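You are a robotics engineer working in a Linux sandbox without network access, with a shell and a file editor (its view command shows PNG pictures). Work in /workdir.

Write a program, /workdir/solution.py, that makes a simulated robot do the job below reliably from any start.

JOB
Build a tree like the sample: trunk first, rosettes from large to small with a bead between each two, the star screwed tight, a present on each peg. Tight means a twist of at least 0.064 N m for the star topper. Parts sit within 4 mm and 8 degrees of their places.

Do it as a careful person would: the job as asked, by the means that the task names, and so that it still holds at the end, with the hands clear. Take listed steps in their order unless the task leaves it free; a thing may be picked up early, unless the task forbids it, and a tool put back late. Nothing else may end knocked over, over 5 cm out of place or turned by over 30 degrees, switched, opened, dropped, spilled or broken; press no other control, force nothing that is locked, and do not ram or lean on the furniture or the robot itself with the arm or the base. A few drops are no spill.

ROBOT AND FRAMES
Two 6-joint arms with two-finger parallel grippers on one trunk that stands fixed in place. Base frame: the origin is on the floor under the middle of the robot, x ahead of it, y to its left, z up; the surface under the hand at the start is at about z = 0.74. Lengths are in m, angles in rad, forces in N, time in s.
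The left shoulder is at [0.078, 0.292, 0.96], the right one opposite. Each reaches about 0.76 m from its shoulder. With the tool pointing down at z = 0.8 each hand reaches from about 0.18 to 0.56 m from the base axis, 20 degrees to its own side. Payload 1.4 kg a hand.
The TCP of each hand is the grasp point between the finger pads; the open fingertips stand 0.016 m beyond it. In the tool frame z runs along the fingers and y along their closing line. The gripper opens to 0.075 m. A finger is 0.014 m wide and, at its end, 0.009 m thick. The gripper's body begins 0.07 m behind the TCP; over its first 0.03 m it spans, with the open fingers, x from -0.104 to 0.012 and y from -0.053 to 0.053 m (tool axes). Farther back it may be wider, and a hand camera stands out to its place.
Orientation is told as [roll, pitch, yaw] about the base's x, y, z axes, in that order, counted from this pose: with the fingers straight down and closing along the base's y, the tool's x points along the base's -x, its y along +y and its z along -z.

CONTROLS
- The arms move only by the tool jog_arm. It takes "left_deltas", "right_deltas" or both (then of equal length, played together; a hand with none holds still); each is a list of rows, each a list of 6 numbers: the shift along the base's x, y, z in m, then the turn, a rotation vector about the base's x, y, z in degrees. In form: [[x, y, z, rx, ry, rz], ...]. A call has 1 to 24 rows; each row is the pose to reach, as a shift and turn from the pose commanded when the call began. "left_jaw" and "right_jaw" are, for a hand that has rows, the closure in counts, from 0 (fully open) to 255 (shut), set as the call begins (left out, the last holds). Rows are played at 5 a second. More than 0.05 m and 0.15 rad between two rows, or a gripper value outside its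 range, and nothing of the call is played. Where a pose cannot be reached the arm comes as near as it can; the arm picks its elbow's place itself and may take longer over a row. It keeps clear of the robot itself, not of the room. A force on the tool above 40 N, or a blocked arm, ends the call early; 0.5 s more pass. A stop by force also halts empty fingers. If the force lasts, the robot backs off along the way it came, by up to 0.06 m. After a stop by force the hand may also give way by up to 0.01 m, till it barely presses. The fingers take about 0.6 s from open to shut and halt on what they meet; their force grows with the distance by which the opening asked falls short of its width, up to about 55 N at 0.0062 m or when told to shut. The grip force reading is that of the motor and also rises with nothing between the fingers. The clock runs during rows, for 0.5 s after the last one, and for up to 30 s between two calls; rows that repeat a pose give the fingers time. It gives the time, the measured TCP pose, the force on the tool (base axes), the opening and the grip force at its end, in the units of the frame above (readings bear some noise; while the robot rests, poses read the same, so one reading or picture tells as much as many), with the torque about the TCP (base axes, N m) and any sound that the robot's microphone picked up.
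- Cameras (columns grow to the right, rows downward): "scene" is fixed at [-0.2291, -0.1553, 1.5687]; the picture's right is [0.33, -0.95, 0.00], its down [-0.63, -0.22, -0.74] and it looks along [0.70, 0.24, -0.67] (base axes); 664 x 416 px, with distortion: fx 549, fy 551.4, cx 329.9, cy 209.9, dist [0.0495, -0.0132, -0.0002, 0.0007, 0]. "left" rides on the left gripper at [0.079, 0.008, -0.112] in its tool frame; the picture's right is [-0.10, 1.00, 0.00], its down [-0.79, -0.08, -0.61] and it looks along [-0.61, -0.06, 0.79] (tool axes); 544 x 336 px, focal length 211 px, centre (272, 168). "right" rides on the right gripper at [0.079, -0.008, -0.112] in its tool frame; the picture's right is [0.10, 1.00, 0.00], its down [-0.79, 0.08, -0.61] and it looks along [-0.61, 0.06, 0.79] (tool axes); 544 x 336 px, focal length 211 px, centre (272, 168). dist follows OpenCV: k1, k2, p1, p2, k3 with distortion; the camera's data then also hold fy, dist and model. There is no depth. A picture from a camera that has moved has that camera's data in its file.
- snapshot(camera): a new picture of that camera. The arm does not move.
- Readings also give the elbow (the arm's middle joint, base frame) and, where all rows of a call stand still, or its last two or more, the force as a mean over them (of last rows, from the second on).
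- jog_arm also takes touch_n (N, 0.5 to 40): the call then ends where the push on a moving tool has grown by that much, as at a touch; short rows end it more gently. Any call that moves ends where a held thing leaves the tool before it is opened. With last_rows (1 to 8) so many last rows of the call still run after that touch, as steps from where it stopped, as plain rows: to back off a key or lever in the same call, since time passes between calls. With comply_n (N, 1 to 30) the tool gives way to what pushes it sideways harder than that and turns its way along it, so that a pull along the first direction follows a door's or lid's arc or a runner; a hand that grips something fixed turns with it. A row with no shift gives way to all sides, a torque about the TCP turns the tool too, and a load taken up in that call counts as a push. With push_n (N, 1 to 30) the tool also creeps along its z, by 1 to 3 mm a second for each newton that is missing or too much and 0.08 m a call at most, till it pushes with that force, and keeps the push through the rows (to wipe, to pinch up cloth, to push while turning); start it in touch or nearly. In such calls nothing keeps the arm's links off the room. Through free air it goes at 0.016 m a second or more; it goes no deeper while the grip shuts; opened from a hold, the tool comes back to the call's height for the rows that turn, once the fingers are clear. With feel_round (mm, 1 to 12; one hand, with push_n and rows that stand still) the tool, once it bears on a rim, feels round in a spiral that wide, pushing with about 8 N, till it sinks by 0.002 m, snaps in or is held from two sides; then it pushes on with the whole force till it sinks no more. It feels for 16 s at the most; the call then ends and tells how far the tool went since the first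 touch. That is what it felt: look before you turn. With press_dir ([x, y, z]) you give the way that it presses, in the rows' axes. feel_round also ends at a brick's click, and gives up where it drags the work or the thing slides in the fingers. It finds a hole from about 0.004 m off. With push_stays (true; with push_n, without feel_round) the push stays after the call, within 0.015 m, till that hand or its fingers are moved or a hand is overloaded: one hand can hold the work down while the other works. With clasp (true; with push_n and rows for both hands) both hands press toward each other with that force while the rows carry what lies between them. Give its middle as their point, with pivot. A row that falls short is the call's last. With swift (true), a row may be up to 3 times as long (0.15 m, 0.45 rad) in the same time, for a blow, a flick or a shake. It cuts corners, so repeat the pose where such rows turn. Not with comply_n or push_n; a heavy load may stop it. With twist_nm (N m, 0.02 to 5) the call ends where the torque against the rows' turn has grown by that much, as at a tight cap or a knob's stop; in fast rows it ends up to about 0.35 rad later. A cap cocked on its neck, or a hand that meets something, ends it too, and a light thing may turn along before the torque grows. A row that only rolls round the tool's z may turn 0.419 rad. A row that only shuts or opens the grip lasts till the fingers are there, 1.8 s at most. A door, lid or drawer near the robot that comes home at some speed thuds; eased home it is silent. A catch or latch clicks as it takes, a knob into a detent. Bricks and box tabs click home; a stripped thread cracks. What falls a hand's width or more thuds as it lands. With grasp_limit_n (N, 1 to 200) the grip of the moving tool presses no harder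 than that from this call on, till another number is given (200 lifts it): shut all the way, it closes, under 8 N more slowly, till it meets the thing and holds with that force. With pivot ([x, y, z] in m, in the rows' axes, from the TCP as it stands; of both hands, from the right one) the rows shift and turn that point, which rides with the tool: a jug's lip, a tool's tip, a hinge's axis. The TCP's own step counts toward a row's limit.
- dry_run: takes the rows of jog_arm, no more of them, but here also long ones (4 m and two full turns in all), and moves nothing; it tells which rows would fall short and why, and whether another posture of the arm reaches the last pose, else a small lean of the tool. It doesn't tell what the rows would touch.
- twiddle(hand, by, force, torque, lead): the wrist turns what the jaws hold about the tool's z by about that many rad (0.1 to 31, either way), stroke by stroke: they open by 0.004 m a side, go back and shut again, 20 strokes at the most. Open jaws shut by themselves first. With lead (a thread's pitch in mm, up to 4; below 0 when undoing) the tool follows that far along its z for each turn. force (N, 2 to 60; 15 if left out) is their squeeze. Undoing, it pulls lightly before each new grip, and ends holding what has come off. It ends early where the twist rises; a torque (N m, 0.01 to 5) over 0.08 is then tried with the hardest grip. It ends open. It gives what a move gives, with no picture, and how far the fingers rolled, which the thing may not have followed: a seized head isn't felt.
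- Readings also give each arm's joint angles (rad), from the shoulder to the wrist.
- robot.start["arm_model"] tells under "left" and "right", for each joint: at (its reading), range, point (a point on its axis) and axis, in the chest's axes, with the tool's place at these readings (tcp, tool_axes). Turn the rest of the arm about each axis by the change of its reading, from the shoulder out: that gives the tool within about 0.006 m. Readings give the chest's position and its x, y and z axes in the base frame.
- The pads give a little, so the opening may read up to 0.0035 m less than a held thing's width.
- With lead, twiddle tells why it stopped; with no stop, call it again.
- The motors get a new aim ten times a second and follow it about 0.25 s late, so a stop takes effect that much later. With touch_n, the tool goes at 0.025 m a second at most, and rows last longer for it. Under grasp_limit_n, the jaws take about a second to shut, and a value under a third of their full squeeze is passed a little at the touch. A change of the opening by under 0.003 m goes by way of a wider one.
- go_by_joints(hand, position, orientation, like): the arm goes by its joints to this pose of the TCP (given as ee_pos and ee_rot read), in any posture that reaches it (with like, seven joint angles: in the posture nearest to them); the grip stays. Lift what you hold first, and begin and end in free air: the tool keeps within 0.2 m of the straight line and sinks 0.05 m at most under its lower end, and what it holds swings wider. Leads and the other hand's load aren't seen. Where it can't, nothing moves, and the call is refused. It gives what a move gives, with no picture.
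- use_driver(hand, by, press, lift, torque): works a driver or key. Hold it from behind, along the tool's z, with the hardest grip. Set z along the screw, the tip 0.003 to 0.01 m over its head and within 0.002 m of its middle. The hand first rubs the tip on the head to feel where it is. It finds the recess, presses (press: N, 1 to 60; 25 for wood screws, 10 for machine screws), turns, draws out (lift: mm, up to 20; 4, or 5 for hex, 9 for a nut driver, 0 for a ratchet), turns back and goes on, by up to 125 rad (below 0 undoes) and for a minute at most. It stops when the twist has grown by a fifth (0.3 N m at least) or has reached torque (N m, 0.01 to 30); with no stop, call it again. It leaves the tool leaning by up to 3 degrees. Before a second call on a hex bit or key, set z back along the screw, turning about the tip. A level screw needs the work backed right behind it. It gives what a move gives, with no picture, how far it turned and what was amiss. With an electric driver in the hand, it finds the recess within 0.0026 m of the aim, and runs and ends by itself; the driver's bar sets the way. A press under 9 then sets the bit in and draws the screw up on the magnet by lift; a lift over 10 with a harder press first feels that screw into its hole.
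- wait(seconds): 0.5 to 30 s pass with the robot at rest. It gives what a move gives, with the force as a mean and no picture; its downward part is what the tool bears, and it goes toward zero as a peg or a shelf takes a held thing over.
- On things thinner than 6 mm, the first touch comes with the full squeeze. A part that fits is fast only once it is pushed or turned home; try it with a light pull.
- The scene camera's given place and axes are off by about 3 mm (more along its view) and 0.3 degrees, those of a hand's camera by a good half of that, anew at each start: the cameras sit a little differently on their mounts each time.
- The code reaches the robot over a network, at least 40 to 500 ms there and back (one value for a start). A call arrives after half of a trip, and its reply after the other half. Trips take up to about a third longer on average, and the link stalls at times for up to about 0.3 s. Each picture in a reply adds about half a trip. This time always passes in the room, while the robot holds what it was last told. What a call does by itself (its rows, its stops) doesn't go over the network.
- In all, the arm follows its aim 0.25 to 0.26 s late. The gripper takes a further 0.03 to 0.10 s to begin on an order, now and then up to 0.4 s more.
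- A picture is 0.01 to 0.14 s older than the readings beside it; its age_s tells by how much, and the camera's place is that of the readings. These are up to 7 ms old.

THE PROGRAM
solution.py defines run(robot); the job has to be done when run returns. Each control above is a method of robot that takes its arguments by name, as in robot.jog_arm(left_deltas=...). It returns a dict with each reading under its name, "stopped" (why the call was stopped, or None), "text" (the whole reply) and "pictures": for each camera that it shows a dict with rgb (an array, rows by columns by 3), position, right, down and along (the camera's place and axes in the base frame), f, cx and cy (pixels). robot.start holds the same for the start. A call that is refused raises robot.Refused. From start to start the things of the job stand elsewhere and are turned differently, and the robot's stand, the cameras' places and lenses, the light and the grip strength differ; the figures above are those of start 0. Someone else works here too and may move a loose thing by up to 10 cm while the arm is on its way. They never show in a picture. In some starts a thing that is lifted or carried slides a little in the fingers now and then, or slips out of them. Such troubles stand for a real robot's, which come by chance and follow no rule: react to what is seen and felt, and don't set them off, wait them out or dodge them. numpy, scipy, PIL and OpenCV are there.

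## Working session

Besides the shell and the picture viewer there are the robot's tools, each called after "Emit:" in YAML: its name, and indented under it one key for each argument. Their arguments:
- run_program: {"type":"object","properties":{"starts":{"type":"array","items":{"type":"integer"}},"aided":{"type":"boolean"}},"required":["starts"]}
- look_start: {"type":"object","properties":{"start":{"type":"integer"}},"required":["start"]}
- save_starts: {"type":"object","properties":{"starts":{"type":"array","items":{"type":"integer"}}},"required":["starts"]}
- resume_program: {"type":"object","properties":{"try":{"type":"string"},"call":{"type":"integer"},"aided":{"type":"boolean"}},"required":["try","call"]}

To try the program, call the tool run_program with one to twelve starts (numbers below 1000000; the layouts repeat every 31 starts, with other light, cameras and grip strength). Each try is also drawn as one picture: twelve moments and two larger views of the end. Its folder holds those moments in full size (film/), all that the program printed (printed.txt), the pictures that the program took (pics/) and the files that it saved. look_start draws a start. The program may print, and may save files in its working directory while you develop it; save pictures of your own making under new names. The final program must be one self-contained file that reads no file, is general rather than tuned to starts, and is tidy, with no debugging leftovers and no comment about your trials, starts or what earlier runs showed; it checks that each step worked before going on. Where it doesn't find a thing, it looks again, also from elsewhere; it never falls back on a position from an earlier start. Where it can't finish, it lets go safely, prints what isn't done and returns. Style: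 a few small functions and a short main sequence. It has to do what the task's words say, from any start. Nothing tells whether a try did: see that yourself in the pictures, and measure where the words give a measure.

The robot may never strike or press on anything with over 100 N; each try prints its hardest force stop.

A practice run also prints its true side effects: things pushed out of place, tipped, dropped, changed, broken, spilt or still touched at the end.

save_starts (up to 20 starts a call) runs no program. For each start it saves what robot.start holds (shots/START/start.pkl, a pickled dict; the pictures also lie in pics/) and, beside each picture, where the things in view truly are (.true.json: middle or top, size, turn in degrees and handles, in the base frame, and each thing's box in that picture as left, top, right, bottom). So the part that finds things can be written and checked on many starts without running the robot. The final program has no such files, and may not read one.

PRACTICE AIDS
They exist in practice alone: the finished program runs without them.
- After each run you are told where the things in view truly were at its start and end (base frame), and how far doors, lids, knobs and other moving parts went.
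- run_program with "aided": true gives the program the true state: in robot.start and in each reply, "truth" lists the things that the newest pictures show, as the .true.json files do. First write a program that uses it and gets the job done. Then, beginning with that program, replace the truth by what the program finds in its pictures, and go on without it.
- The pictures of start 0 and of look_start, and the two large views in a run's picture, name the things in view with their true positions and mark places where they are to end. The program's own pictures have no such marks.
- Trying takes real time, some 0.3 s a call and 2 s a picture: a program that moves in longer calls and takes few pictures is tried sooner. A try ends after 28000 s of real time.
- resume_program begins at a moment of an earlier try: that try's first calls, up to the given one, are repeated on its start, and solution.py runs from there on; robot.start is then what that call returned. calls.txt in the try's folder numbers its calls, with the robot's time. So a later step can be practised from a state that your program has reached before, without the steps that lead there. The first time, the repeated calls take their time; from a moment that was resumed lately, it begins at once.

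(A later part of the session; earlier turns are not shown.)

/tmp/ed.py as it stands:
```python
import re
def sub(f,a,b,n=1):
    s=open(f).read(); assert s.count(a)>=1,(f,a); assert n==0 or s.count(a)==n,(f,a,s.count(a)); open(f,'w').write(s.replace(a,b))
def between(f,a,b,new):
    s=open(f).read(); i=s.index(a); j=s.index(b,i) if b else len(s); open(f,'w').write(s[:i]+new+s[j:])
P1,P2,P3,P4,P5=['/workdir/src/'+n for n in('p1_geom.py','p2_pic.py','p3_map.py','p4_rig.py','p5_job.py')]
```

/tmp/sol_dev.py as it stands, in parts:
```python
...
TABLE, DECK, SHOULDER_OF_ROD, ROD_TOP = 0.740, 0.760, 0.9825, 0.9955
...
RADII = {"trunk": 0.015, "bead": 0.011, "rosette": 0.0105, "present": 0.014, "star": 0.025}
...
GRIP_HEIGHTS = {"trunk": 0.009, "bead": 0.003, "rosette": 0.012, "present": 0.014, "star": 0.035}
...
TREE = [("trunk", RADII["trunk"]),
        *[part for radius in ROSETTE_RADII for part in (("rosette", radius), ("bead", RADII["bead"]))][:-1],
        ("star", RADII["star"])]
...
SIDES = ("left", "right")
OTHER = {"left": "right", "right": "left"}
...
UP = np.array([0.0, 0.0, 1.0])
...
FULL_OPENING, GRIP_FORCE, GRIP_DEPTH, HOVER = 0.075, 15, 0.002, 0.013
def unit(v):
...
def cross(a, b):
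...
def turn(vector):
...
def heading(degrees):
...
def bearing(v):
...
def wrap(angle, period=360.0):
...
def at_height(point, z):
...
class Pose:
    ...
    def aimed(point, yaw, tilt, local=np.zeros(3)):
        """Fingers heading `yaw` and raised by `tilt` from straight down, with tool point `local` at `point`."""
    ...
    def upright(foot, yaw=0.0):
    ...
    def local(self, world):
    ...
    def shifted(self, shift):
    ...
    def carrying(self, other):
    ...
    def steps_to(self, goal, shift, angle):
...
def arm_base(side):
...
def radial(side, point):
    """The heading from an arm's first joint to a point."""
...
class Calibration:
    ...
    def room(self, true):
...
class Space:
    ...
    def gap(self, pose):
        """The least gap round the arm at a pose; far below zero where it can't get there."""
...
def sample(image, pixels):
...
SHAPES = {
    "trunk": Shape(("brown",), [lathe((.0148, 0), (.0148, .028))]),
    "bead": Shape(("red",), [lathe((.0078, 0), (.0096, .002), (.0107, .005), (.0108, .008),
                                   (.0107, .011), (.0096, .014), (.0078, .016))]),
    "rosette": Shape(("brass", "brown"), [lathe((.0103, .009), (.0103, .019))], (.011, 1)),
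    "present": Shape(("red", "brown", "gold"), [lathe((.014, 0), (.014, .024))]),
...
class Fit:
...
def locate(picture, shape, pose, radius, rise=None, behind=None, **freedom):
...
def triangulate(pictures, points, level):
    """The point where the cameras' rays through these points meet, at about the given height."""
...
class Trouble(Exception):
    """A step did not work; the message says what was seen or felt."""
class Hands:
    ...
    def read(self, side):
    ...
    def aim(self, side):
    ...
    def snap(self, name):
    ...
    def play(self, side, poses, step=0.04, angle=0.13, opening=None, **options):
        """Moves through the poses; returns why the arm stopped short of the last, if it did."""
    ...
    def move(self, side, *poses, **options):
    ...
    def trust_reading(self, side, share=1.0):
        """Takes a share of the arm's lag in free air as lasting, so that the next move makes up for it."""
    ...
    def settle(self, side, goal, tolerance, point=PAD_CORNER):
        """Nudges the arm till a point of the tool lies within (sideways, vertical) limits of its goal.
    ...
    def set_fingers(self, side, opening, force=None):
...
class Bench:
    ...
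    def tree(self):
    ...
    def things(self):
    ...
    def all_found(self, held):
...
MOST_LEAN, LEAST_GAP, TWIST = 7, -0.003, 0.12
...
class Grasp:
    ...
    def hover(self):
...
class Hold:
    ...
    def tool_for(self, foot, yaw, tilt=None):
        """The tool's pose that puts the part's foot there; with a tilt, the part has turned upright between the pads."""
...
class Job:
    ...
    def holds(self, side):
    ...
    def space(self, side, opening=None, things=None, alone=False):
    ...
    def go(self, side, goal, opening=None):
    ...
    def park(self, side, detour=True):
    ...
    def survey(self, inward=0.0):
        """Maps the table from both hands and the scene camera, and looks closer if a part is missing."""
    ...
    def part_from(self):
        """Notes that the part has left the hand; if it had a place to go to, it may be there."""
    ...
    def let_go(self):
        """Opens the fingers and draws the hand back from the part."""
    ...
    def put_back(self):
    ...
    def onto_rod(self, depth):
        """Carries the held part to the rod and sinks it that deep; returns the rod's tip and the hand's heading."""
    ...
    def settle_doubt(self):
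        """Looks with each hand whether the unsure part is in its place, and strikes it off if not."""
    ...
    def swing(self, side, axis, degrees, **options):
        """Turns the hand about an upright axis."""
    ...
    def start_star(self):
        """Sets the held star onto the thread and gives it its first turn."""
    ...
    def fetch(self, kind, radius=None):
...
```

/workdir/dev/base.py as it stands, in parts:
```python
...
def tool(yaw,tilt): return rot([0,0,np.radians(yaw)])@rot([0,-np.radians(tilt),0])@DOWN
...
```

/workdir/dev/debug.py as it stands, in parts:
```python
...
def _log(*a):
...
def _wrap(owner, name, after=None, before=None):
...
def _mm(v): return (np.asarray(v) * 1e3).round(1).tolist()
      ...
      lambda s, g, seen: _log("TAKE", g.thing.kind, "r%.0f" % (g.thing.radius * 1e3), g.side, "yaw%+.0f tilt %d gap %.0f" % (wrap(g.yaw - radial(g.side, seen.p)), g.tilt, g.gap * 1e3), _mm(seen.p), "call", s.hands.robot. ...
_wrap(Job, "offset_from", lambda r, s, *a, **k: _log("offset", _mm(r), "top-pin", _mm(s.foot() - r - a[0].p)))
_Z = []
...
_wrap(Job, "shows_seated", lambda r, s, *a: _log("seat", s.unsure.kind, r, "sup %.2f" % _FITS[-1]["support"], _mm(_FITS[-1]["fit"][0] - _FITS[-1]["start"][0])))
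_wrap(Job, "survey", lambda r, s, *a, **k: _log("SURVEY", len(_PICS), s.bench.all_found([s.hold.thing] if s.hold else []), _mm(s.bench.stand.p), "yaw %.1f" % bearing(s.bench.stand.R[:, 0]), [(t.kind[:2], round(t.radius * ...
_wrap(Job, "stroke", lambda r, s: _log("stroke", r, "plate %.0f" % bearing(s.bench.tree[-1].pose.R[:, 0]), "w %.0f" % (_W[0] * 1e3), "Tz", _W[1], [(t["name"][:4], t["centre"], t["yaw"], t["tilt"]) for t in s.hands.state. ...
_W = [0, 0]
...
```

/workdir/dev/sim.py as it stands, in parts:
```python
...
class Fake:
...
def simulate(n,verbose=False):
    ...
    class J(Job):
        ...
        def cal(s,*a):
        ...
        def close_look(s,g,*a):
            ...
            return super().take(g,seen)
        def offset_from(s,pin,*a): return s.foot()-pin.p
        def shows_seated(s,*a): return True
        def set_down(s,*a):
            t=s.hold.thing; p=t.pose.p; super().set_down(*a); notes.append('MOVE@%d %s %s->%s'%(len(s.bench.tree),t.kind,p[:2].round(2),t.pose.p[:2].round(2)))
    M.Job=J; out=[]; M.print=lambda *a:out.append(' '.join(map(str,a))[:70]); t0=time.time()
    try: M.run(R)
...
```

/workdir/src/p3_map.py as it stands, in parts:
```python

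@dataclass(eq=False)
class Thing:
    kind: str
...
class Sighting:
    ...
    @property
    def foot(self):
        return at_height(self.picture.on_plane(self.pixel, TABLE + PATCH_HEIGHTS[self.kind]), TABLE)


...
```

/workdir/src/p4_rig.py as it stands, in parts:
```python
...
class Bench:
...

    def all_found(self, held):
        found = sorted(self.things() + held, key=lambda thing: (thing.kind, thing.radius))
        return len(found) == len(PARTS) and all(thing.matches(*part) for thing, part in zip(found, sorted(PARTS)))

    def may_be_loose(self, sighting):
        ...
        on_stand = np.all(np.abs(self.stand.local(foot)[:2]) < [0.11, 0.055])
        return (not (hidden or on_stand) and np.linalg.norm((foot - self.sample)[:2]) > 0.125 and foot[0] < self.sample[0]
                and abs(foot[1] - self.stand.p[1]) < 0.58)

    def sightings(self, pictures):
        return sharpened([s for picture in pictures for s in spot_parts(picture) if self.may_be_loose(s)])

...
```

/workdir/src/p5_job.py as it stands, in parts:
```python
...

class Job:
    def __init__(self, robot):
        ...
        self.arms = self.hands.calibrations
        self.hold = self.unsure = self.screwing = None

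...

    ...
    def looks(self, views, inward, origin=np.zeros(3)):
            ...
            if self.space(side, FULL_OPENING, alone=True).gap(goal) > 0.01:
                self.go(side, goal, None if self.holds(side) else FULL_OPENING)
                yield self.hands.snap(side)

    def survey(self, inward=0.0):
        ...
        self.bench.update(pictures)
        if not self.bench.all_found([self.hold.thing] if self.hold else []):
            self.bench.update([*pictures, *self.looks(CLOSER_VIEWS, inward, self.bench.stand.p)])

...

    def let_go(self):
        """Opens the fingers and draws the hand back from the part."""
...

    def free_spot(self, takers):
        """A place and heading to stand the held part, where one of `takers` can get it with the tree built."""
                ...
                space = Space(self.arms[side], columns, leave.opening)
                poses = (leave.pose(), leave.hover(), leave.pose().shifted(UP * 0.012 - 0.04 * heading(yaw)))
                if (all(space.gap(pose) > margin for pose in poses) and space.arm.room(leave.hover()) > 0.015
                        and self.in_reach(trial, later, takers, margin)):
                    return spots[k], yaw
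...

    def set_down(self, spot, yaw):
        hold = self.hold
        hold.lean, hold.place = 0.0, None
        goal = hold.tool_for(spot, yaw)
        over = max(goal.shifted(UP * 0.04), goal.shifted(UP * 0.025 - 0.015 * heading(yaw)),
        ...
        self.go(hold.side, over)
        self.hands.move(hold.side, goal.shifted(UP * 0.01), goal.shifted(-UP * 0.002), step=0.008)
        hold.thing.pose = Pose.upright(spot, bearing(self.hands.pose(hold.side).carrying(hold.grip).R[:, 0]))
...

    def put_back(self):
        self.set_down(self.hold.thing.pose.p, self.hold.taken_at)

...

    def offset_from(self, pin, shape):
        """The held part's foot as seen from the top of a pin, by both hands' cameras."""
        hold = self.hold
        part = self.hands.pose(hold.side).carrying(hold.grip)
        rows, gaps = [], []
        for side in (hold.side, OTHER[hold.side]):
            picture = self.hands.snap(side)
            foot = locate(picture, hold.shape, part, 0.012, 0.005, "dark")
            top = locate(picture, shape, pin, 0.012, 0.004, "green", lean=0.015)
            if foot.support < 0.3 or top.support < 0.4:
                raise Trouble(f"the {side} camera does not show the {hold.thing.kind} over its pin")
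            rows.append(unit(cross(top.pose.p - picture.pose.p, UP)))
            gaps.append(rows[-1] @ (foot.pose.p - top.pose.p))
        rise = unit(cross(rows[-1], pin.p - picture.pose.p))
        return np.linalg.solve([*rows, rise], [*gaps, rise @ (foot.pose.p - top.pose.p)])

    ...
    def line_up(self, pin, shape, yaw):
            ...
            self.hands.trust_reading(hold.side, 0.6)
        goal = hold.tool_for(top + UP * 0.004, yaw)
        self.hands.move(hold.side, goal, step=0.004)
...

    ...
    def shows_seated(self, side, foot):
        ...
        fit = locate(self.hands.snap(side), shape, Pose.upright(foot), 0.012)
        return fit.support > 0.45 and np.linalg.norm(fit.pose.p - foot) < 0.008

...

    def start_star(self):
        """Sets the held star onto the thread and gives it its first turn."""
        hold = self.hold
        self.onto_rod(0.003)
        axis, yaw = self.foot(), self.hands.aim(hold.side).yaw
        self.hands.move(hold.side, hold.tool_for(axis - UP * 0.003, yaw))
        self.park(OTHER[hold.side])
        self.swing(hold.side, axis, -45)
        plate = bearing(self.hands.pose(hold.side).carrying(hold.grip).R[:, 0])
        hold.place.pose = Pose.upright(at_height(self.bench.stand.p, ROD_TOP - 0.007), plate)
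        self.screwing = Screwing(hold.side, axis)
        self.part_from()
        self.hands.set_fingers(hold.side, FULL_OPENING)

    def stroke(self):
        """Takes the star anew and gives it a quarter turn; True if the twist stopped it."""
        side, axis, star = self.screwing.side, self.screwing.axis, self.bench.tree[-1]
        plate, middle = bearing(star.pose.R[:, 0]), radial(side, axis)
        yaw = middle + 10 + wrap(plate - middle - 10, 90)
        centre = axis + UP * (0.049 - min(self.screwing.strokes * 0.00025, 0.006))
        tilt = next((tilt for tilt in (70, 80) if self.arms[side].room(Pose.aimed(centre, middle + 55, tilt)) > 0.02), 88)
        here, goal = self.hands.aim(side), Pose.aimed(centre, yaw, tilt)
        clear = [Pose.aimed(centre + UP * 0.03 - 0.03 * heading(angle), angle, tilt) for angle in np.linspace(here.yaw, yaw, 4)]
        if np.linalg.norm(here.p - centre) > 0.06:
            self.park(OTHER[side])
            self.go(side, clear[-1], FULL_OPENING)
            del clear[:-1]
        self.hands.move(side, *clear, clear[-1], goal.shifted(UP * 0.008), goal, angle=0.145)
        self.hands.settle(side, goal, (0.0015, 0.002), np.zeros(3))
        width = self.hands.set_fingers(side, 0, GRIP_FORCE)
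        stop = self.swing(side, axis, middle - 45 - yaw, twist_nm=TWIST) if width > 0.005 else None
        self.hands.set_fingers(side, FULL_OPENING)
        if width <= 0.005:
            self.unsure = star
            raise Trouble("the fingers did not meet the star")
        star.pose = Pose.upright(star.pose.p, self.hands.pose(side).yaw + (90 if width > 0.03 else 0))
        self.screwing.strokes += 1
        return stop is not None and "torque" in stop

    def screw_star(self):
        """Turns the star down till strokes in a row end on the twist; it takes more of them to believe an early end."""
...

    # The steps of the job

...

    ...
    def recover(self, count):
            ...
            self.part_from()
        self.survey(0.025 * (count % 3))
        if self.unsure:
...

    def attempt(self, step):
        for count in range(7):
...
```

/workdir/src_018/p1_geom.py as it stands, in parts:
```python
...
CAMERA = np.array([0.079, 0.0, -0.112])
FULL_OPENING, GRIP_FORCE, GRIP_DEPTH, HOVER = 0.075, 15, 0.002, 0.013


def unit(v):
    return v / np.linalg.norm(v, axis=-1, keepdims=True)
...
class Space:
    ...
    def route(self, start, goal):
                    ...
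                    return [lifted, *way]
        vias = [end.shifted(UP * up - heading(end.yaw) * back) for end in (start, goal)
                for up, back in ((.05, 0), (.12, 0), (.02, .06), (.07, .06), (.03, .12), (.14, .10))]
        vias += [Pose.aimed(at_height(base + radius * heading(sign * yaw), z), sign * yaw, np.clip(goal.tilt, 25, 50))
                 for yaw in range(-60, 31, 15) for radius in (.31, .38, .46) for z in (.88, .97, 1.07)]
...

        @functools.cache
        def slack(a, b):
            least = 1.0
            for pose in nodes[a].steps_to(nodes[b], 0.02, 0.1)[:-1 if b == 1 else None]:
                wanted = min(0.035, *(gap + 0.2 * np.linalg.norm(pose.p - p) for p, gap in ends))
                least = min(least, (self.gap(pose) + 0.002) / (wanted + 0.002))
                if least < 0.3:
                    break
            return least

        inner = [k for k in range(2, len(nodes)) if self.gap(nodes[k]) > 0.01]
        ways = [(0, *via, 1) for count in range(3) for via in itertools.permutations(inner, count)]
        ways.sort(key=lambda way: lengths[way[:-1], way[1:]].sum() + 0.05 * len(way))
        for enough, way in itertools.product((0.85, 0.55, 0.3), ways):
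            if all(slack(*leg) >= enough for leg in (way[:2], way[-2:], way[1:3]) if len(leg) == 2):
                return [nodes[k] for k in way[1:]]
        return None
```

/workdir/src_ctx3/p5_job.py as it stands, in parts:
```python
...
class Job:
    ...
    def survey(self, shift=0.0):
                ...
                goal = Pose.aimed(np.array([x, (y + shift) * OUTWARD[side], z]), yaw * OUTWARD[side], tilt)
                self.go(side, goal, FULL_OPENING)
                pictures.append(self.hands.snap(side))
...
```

View /workdir/dev/a.png

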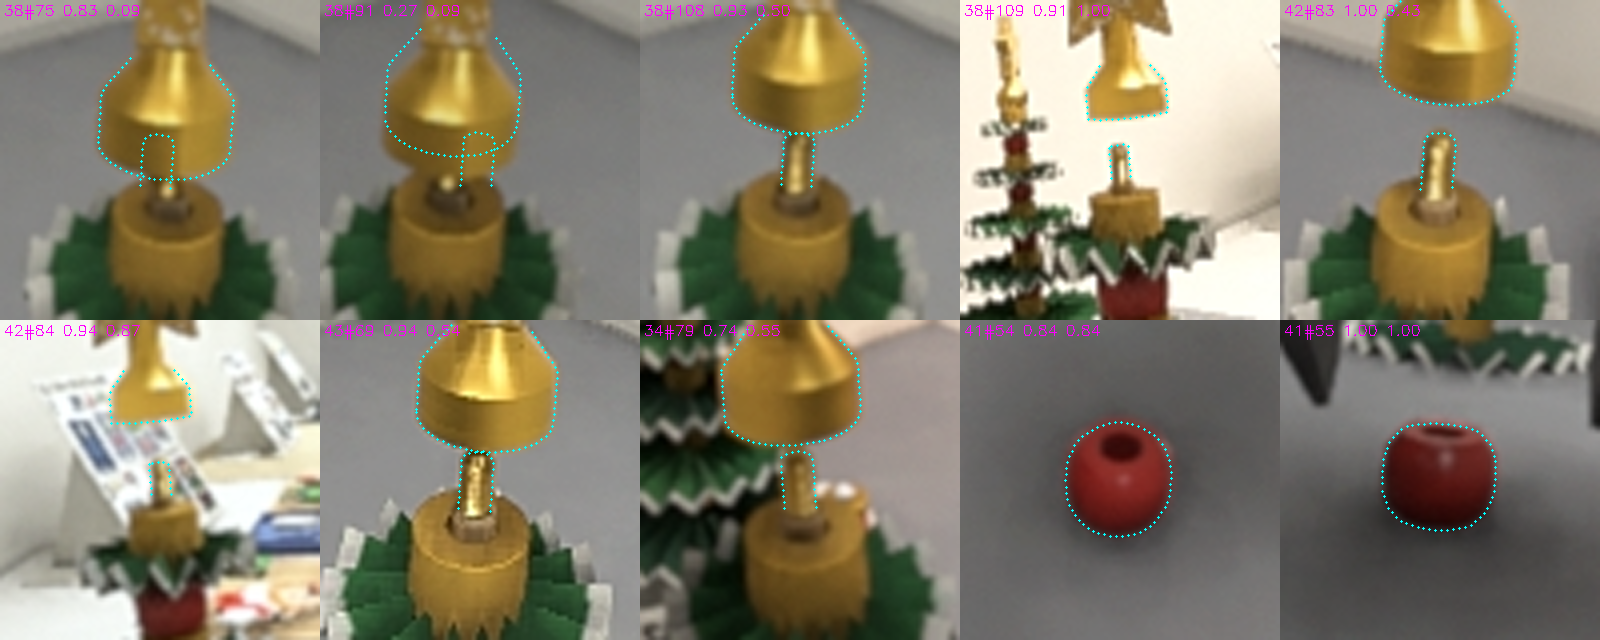

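```bash
cd /workdir
cat > /tmp/e5.py <<'E'
exec(open('/tmp/ed.py').read())
between(P1,'''        vias = [end.shifted(UP * up - heading''','''        vias += [Pose''','''        vias = [end.shifted(UP * up - heading(end.yaw) * back + end.R[:, 1] * aside) for end in (start, goal)
                for up, back, aside in STEPS_BACK]
''')
sub(P1,'''HOVER = 0.075, 15, 0.002, 0.013
''','''HOVER = 0.075, 15, 0.002, 0.013
STEPS_BACK = ((.05, 0, 0), (.12, 0, 0), (.02, .06, 0), (.07, .06, 0), (.03, .12, 0), (.14, .10, 0),
              (.03, .02, .025), (.03, .02, -.025), (.04, .08, .04), (.04, .08, -.04))
''')
between(P1,'''        @functools.cache
        def slack''',None,'''        @functools.cache
        def gaps(a, b):
            """Along a leg: the gap that there is and the one that is wanted."""
            found = [(1.0, 0.0)]
            for pose in nodes[a].steps_to(nodes[b], 0.02, 0.1)[:-1 if b == 1 else None]:
                found.append((self.gap(pose), min(0.035, *(gap + 0.2 * np.linalg.norm(pose.p - p) for p, gap in ends))))
                if found[-1][0] < -0.006:
                    break
            return found

        @functools.cache
        def clear(leg, share, allowance):
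            return all(gap >= share * wanted - allowance for gap, wanted in gaps(*leg))

        inner = [k for k in range(2, len(nodes)) if self.gap(nodes[k]) > 0.005]
        ways = [(0, *via, 1) for count in range(3) for via in itertools.permutations(inner, count)]
        ways.sort(key=lambda way: lengths[way[:-1], way[1:]].sum() + 0.05 * len(way))
        for margin, way in itertools.product(((0.85, 0.0003), (0.55, 0.001), (0.3, 0.0015), (0.2, 0.006)), ways):
            if all(clear(leg, *margin) for leg in (way[:2], way[-2:], way[1:3]) if len(leg) == 2):
                return [nodes[k] for k in way[1:]]
        return None
''')
between(P4,'''        return (not (hidden or on_stand)''','    def sightings','''        of_sample = np.linalg.norm((foot - self.sample)[:2] - [0.02, 0]) < 0.13 or foot[0] > self.sample[0]
        return not (hidden or on_stand or of_sample) and abs(foot[1] - self.stand.p[1]) < 0.58

''')
sub(P4,'''    def all_found(self, held):
        found = sorted(self.things() + held, key''','''    def all_found(self):
        found = sorted(self.things(), key''')
sub(P5,'''        if not self.bench.all_found([self.hold.thing] if self.hold else []):''','''        if not self.bench.all_found():''')
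sub(P5,'''self.go(side, goal, None if self.holds(side) else FULL_OPENING)''','''self.go(side, goal, FULL_OPENING)''')
between(P5,'@dataclass\nclass Screwing','class Job:','')
sub(P5,'self.hold = self.unsure = self.screwing = None','self.hold = self.unsure = None')
between(P5,'    def let_go(','    def free_spot','''    def let_go(self, up=0.012, back=0.025):
        """Opens the fingers and draws the hand this far clear of the part."""
        side, thing, width = self.hold.side, self.hold.thing, self.hold.width
        self.part_from()
        self.hands.set_fingers(side, min(width + (0.04 if thing.kind == "star" else 0.014), FULL_OPENING))
        here = self.hands.aim(side)
        self.hands.play(side, [here.shifted(UP * up - heading(here.yaw) * (RADII[thing.kind] + back))], step=0.015)

    def find_grip(self):
        """Sees through the hand's own camera how the part lies in the fingers now; returns the picture, or None."""
        hold, picture = self.hold, self.hands.snap(self.hold.side)
        fit = locate(picture, hold.shape, picture.tool.carrying(hold.grip), 0.014, behind="dark")
        if fit.support < 0.4:
            return None
        hold.grip = Pose(picture.tool.local(fit.pose.p), hold.grip.R)
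        return picture

''')
sub(P5,'''                poses = (leave.pose(), leave.hover(), leave.pose().shifted(UP * 0.012 - 0.04 * heading(yaw)))
                if (all(space.gap(pose) > margin for pose in poses) and space.arm.room(leave.hover()) > 0.015
''','''                if (min(space.gap(leave.pose()), space.gap(leave.hover())) > margin and space.arm.room(leave.hover()) > 0.015
''')
between(P5,'''        self.hands.move(hold.side, goal.shifted(UP * 0.01), goal''','    def put_back','''        self.find_grip()
        self.hands.move(hold.side, *(hold.tool_for(spot + UP * up, yaw) for up in (0.01, -0.002)), step=0.008)
        hold.thing.pose = Pose.upright(spot, bearing(self.hands.pose(hold.side).carrying(hold.grip).R[:, 0]))
        self.bench.loose.append(hold.thing)
        self.let_go(up=hold.thing.height - GRIP_HEIGHTS[hold.thing.kind] + 0.014, back=0)

''')
between(P5,'    def offset_from(','    def foot(','''    def offset_from(self, pin, shape):
        """The held part's foot as seen from the top of a pin by both hands' cameras; None if they don't show both."""
        hold, own = self.hold, self.find_grip()
        if own is None:
            return None
        part, other = own.tool.carrying(hold.grip), self.hands.snap(OTHER[hold.side])
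        foot = locate(other, hold.shape, part, 0.012, 0.005, "dark")
        tops = [locate(picture, shape, pin, 0.012, 0.004, "green", lean=0.015) for picture in (own, other)]
        if min(foot.support, *(top.support for top in tops)) < 0.3:
            return None
        near, far = (unit(cross(top.pose.p - picture.pose.p, UP)) for top, picture in zip(tops, (own, other)))
        rise, apart = unit(cross(far, pin.p - other.pose.p)), foot.pose.p - tops[1].pose.p
        return np.linalg.solve([near, far, rise], [near @ (part.p - tops[0].pose.p), far @ apart, rise @ apart])

''')
between(P5,'''        hold = self.hold
        for _ in range(3):
            offset = self.offset_from''','''        goal = hold.tool_for(top + UP * 0.004''','''        hold, top = self.hold, None
        for tries in range(1, 5):
            offset = self.offset_from(pin, shape)
            top = None if offset is None else self.foot() - offset
            if offset is not None and np.linalg.norm(offset[:2]) < 0.003:
                break
            over = pin.p + UP * (HOVER + 0.004 * tries) if top is None else top + UP * HOVER
            self.hands.move(hold.side, hold.tool_for(over, yaw), step=0.005)
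            self.hands.trust_reading(hold.side, 0.6)
        if top is None:
            raise Trouble(f"the cameras do not show the {hold.thing.kind} over its pin")
''')
sub(P5,'return fit.support > 0.45 and np','return fit.support > 0.3 and np')
between(P5,'    def start_star(','    # The steps of the job','''    def start_star(self):
        """Sets the held star onto the thread and gives it its first turn."""
        hold = self.hold
        self.onto_rod(0.003)
        axis, yaw = self.foot(), self.hands.aim(hold.side).yaw
        self.hands.move(hold.side, hold.tool_for(axis - UP * 0.003, yaw))
        self.park(OTHER[hold.side])
        self.swing(hold.side, axis, -45)
        plate = bearing(self.hands.pose(hold.side).carrying(hold.grip).R[:, 0])
        hold.place.pose = Pose.upright(at_height(self.bench.stand.p, ROD_TOP - 0.007), plate)
        self.let_go(up=0.03, back=0.005)

    def at_star(self, side, foot, yaw, clear=0.0):
        """The pose that grips the star on the rod from this heading, or stands that far clear of it."""
        centre, widest = foot + UP * 0.049, radial(side, foot) + 55
        tilt = next((tilt for tilt in (70, 80) if self.arms[side].room(Pose.aimed(centre, widest, tilt)) > 0.02), 88)
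        return Pose.aimed(centre + clear * (UP - heading(yaw)), yaw, tilt)

    def find_star(self, side):
        """The foot of the star on the rod as this arm reckons it, seen from both ends of a stroke."""
        star, pictures = self.bench.tree[-1], []
        for off in (-45, 45):
            self.go(side, self.at_star(side, star.pose.p, radial(side, star.pose.p) + off, 0.035), FULL_OPENING)
            pictures.append(self.hands.snap(side))
        fits = [locate(picture, SHAPES["star's foot"], star.pose, 0.012, 0.008) for picture in pictures]
        if min(fit.support for fit in fits) < 0.3:
            raise Trouble("the star does not show on the rod")
        return triangulate(pictures, [fit.pose.p for fit in fits], star.pose.p[2])

    def stroke(self, side, foot):
        """Takes the star anew and gives it a quarter turn; True if the twist stopped it."""
        star, middle = self.bench.tree[-1], radial(side, foot)
        yaw = middle + 10 + wrap(bearing(star.pose.R[:, 0]) - middle - 10, 90)
        goal = self.at_star(side, foot, yaw)
        clear = [self.at_star(side, foot, angle, 0.03) for angle in np.linspace(self.hands.aim(side).yaw, yaw, 4)]
        self.hands.move(side, *clear, clear[-1], goal.shifted(UP * 0.008), goal, angle=0.145)
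        self.hands.settle(side, goal, (0.0015, 0.002), np.zeros(3))
        width = self.hands.set_fingers(side, 0, GRIP_FORCE)
        stop = self.swing(side, foot, middle - 45 - yaw, twist_nm=TWIST) if width > 0.005 else None
        self.hands.set_fingers(side, FULL_OPENING)
        if width <= 0.005:
            raise Trouble("the fingers did not meet the star")
        star.pose = Pose.upright(star.pose.p, self.hands.pose(side).yaw + (90 if width > 0.03 else 0))
        return stop is not None and "torque" in stop

    def screw_star(self):
        """Turns the star down till strokes in a row end on the twist; it takes more of them to believe an early end."""
        if len(self.bench.tree) < len(TREE):
            self.fetch("star")
            self.start_star()
        self.unsure = self.bench.tree[-1]
        side = min(SIDES, key=lambda side: np.linalg.norm(self.bench.stand.p - arm_base(side)))
        self.park(OTHER[side])
        foot, stops = self.find_star(side), 0
        for count in range(40):
            stops = stops + 1 if self.stroke(side, foot - UP * min(count * 0.00025, 0.006)) else 0
            if stops >= (2 if count > 20 else 3):
                self.hands.move(side, self.at_star(side, foot, self.hands.aim(side).yaw, 0.035), step=0.015)
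                self.unsure = None
                return
        raise Trouble("the star turns without getting tight")

''')
between(P5,'''        self.survey(0.025 * (count % 3))''','    def attempt','''        if self.hold and count % 2:
            return
        if self.hold:
            self.put_back()
        self.survey(0.02 * (count % 3))
        if self.unsure:
            self.settle_doubt()

''')
D='/workdir/dev/debug.py'
sub(D,"s.bench.all_found([s.hold.thing] if s.hold else [])","s.bench.all_found()")
sub(D,'lambda r, s: _log("stroke"','lambda r, s, *a: _log("stroke"')
sub(D,'''_wrap(Job, "offset_from", lambda r, s, *a, **k: _log("offset", _mm(r), "top-pin", _mm(s.foot() - r - a[0].p)))''',
'''_wrap(Job, "offset_from", lambda r, s, *a, **k: _log("offset NONE") if r is None else _log("offset", _mm(r), "top-pin", _mm(s.foot() - r - a[0].p)))
_wrap(Job, "find_star", lambda r, s, side: _log("FOUND STAR", side, _mm(r - s.bench.stand.p)))
_wrap(Job, "find_grip", lambda r, s: _log("grip", s.hold.thing.kind, r is not None, "%.2f" % _FITS[-1]["support"], _mm(_FITS[-1]["fit"][0] - _FITS[-1]["start"][0])))''')
S='/workdir/dev/sim.py'
sub(S,"        def shows_seated","        def find_grip(s): return True\n        def shows_seated")
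sub(S,"    M.Job=J;","    M.locate=lambda p,sh,pose,*a,**k:Fit(pose,1.); M.triangulate=lambda ps,pts,l:pts[0]\n    M.Job=J;")
E
python /tmp/e5.py; grep -h "locate" runs/018_start*/log.txt | wc -l; cd dev; python h3.py | tail -1 | cut -c1-200; OMP_NUM_THREADS=1 python h6.py | grep -v "True.*\[\]$" | head
```

```text
5874
       [-0.1392,  0.    , -0.9903]]))]multiprocessing.pool.RemoteTraceback: 
"""
Traceback (most recent call last):
  File "/workdir/dev/h6.py", line 14, in one
    return '%s %s err %.1f few %s %s'%(r['run'],B.all_found([]),max(err)*1e3,few,o)
                                                ~~~~~~~~~~~^^^^
TypeError: Bench.all_found() takes 1 positional argument but 2 were given
"""

The above exception was the direct cause of the following exception:

Traceback (most recent call last):
  File "/workdir/dev/h6.py", line 17, in <module>
    with Pool(2) as p: print('\n'.join(p.map(one,R,1)))
                                       ~~~~~^^^^^^^^^
TypeError: Bench.all_found() takes 1 positional argument but 2 were given
```

```bash
cd /workdir; ls; wc -l src/*.py
```

```text
__pycache__
dev
pics
runs
shots
solution.py
src
src_017
src_018
src_ctx3
start0
  295 src/p1_geom.py
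  234 src/p2_pic.py
  228 src/p3_map.py
  181 src/p4_rig.py
  613 src/p5_job.py
 1551 total
```

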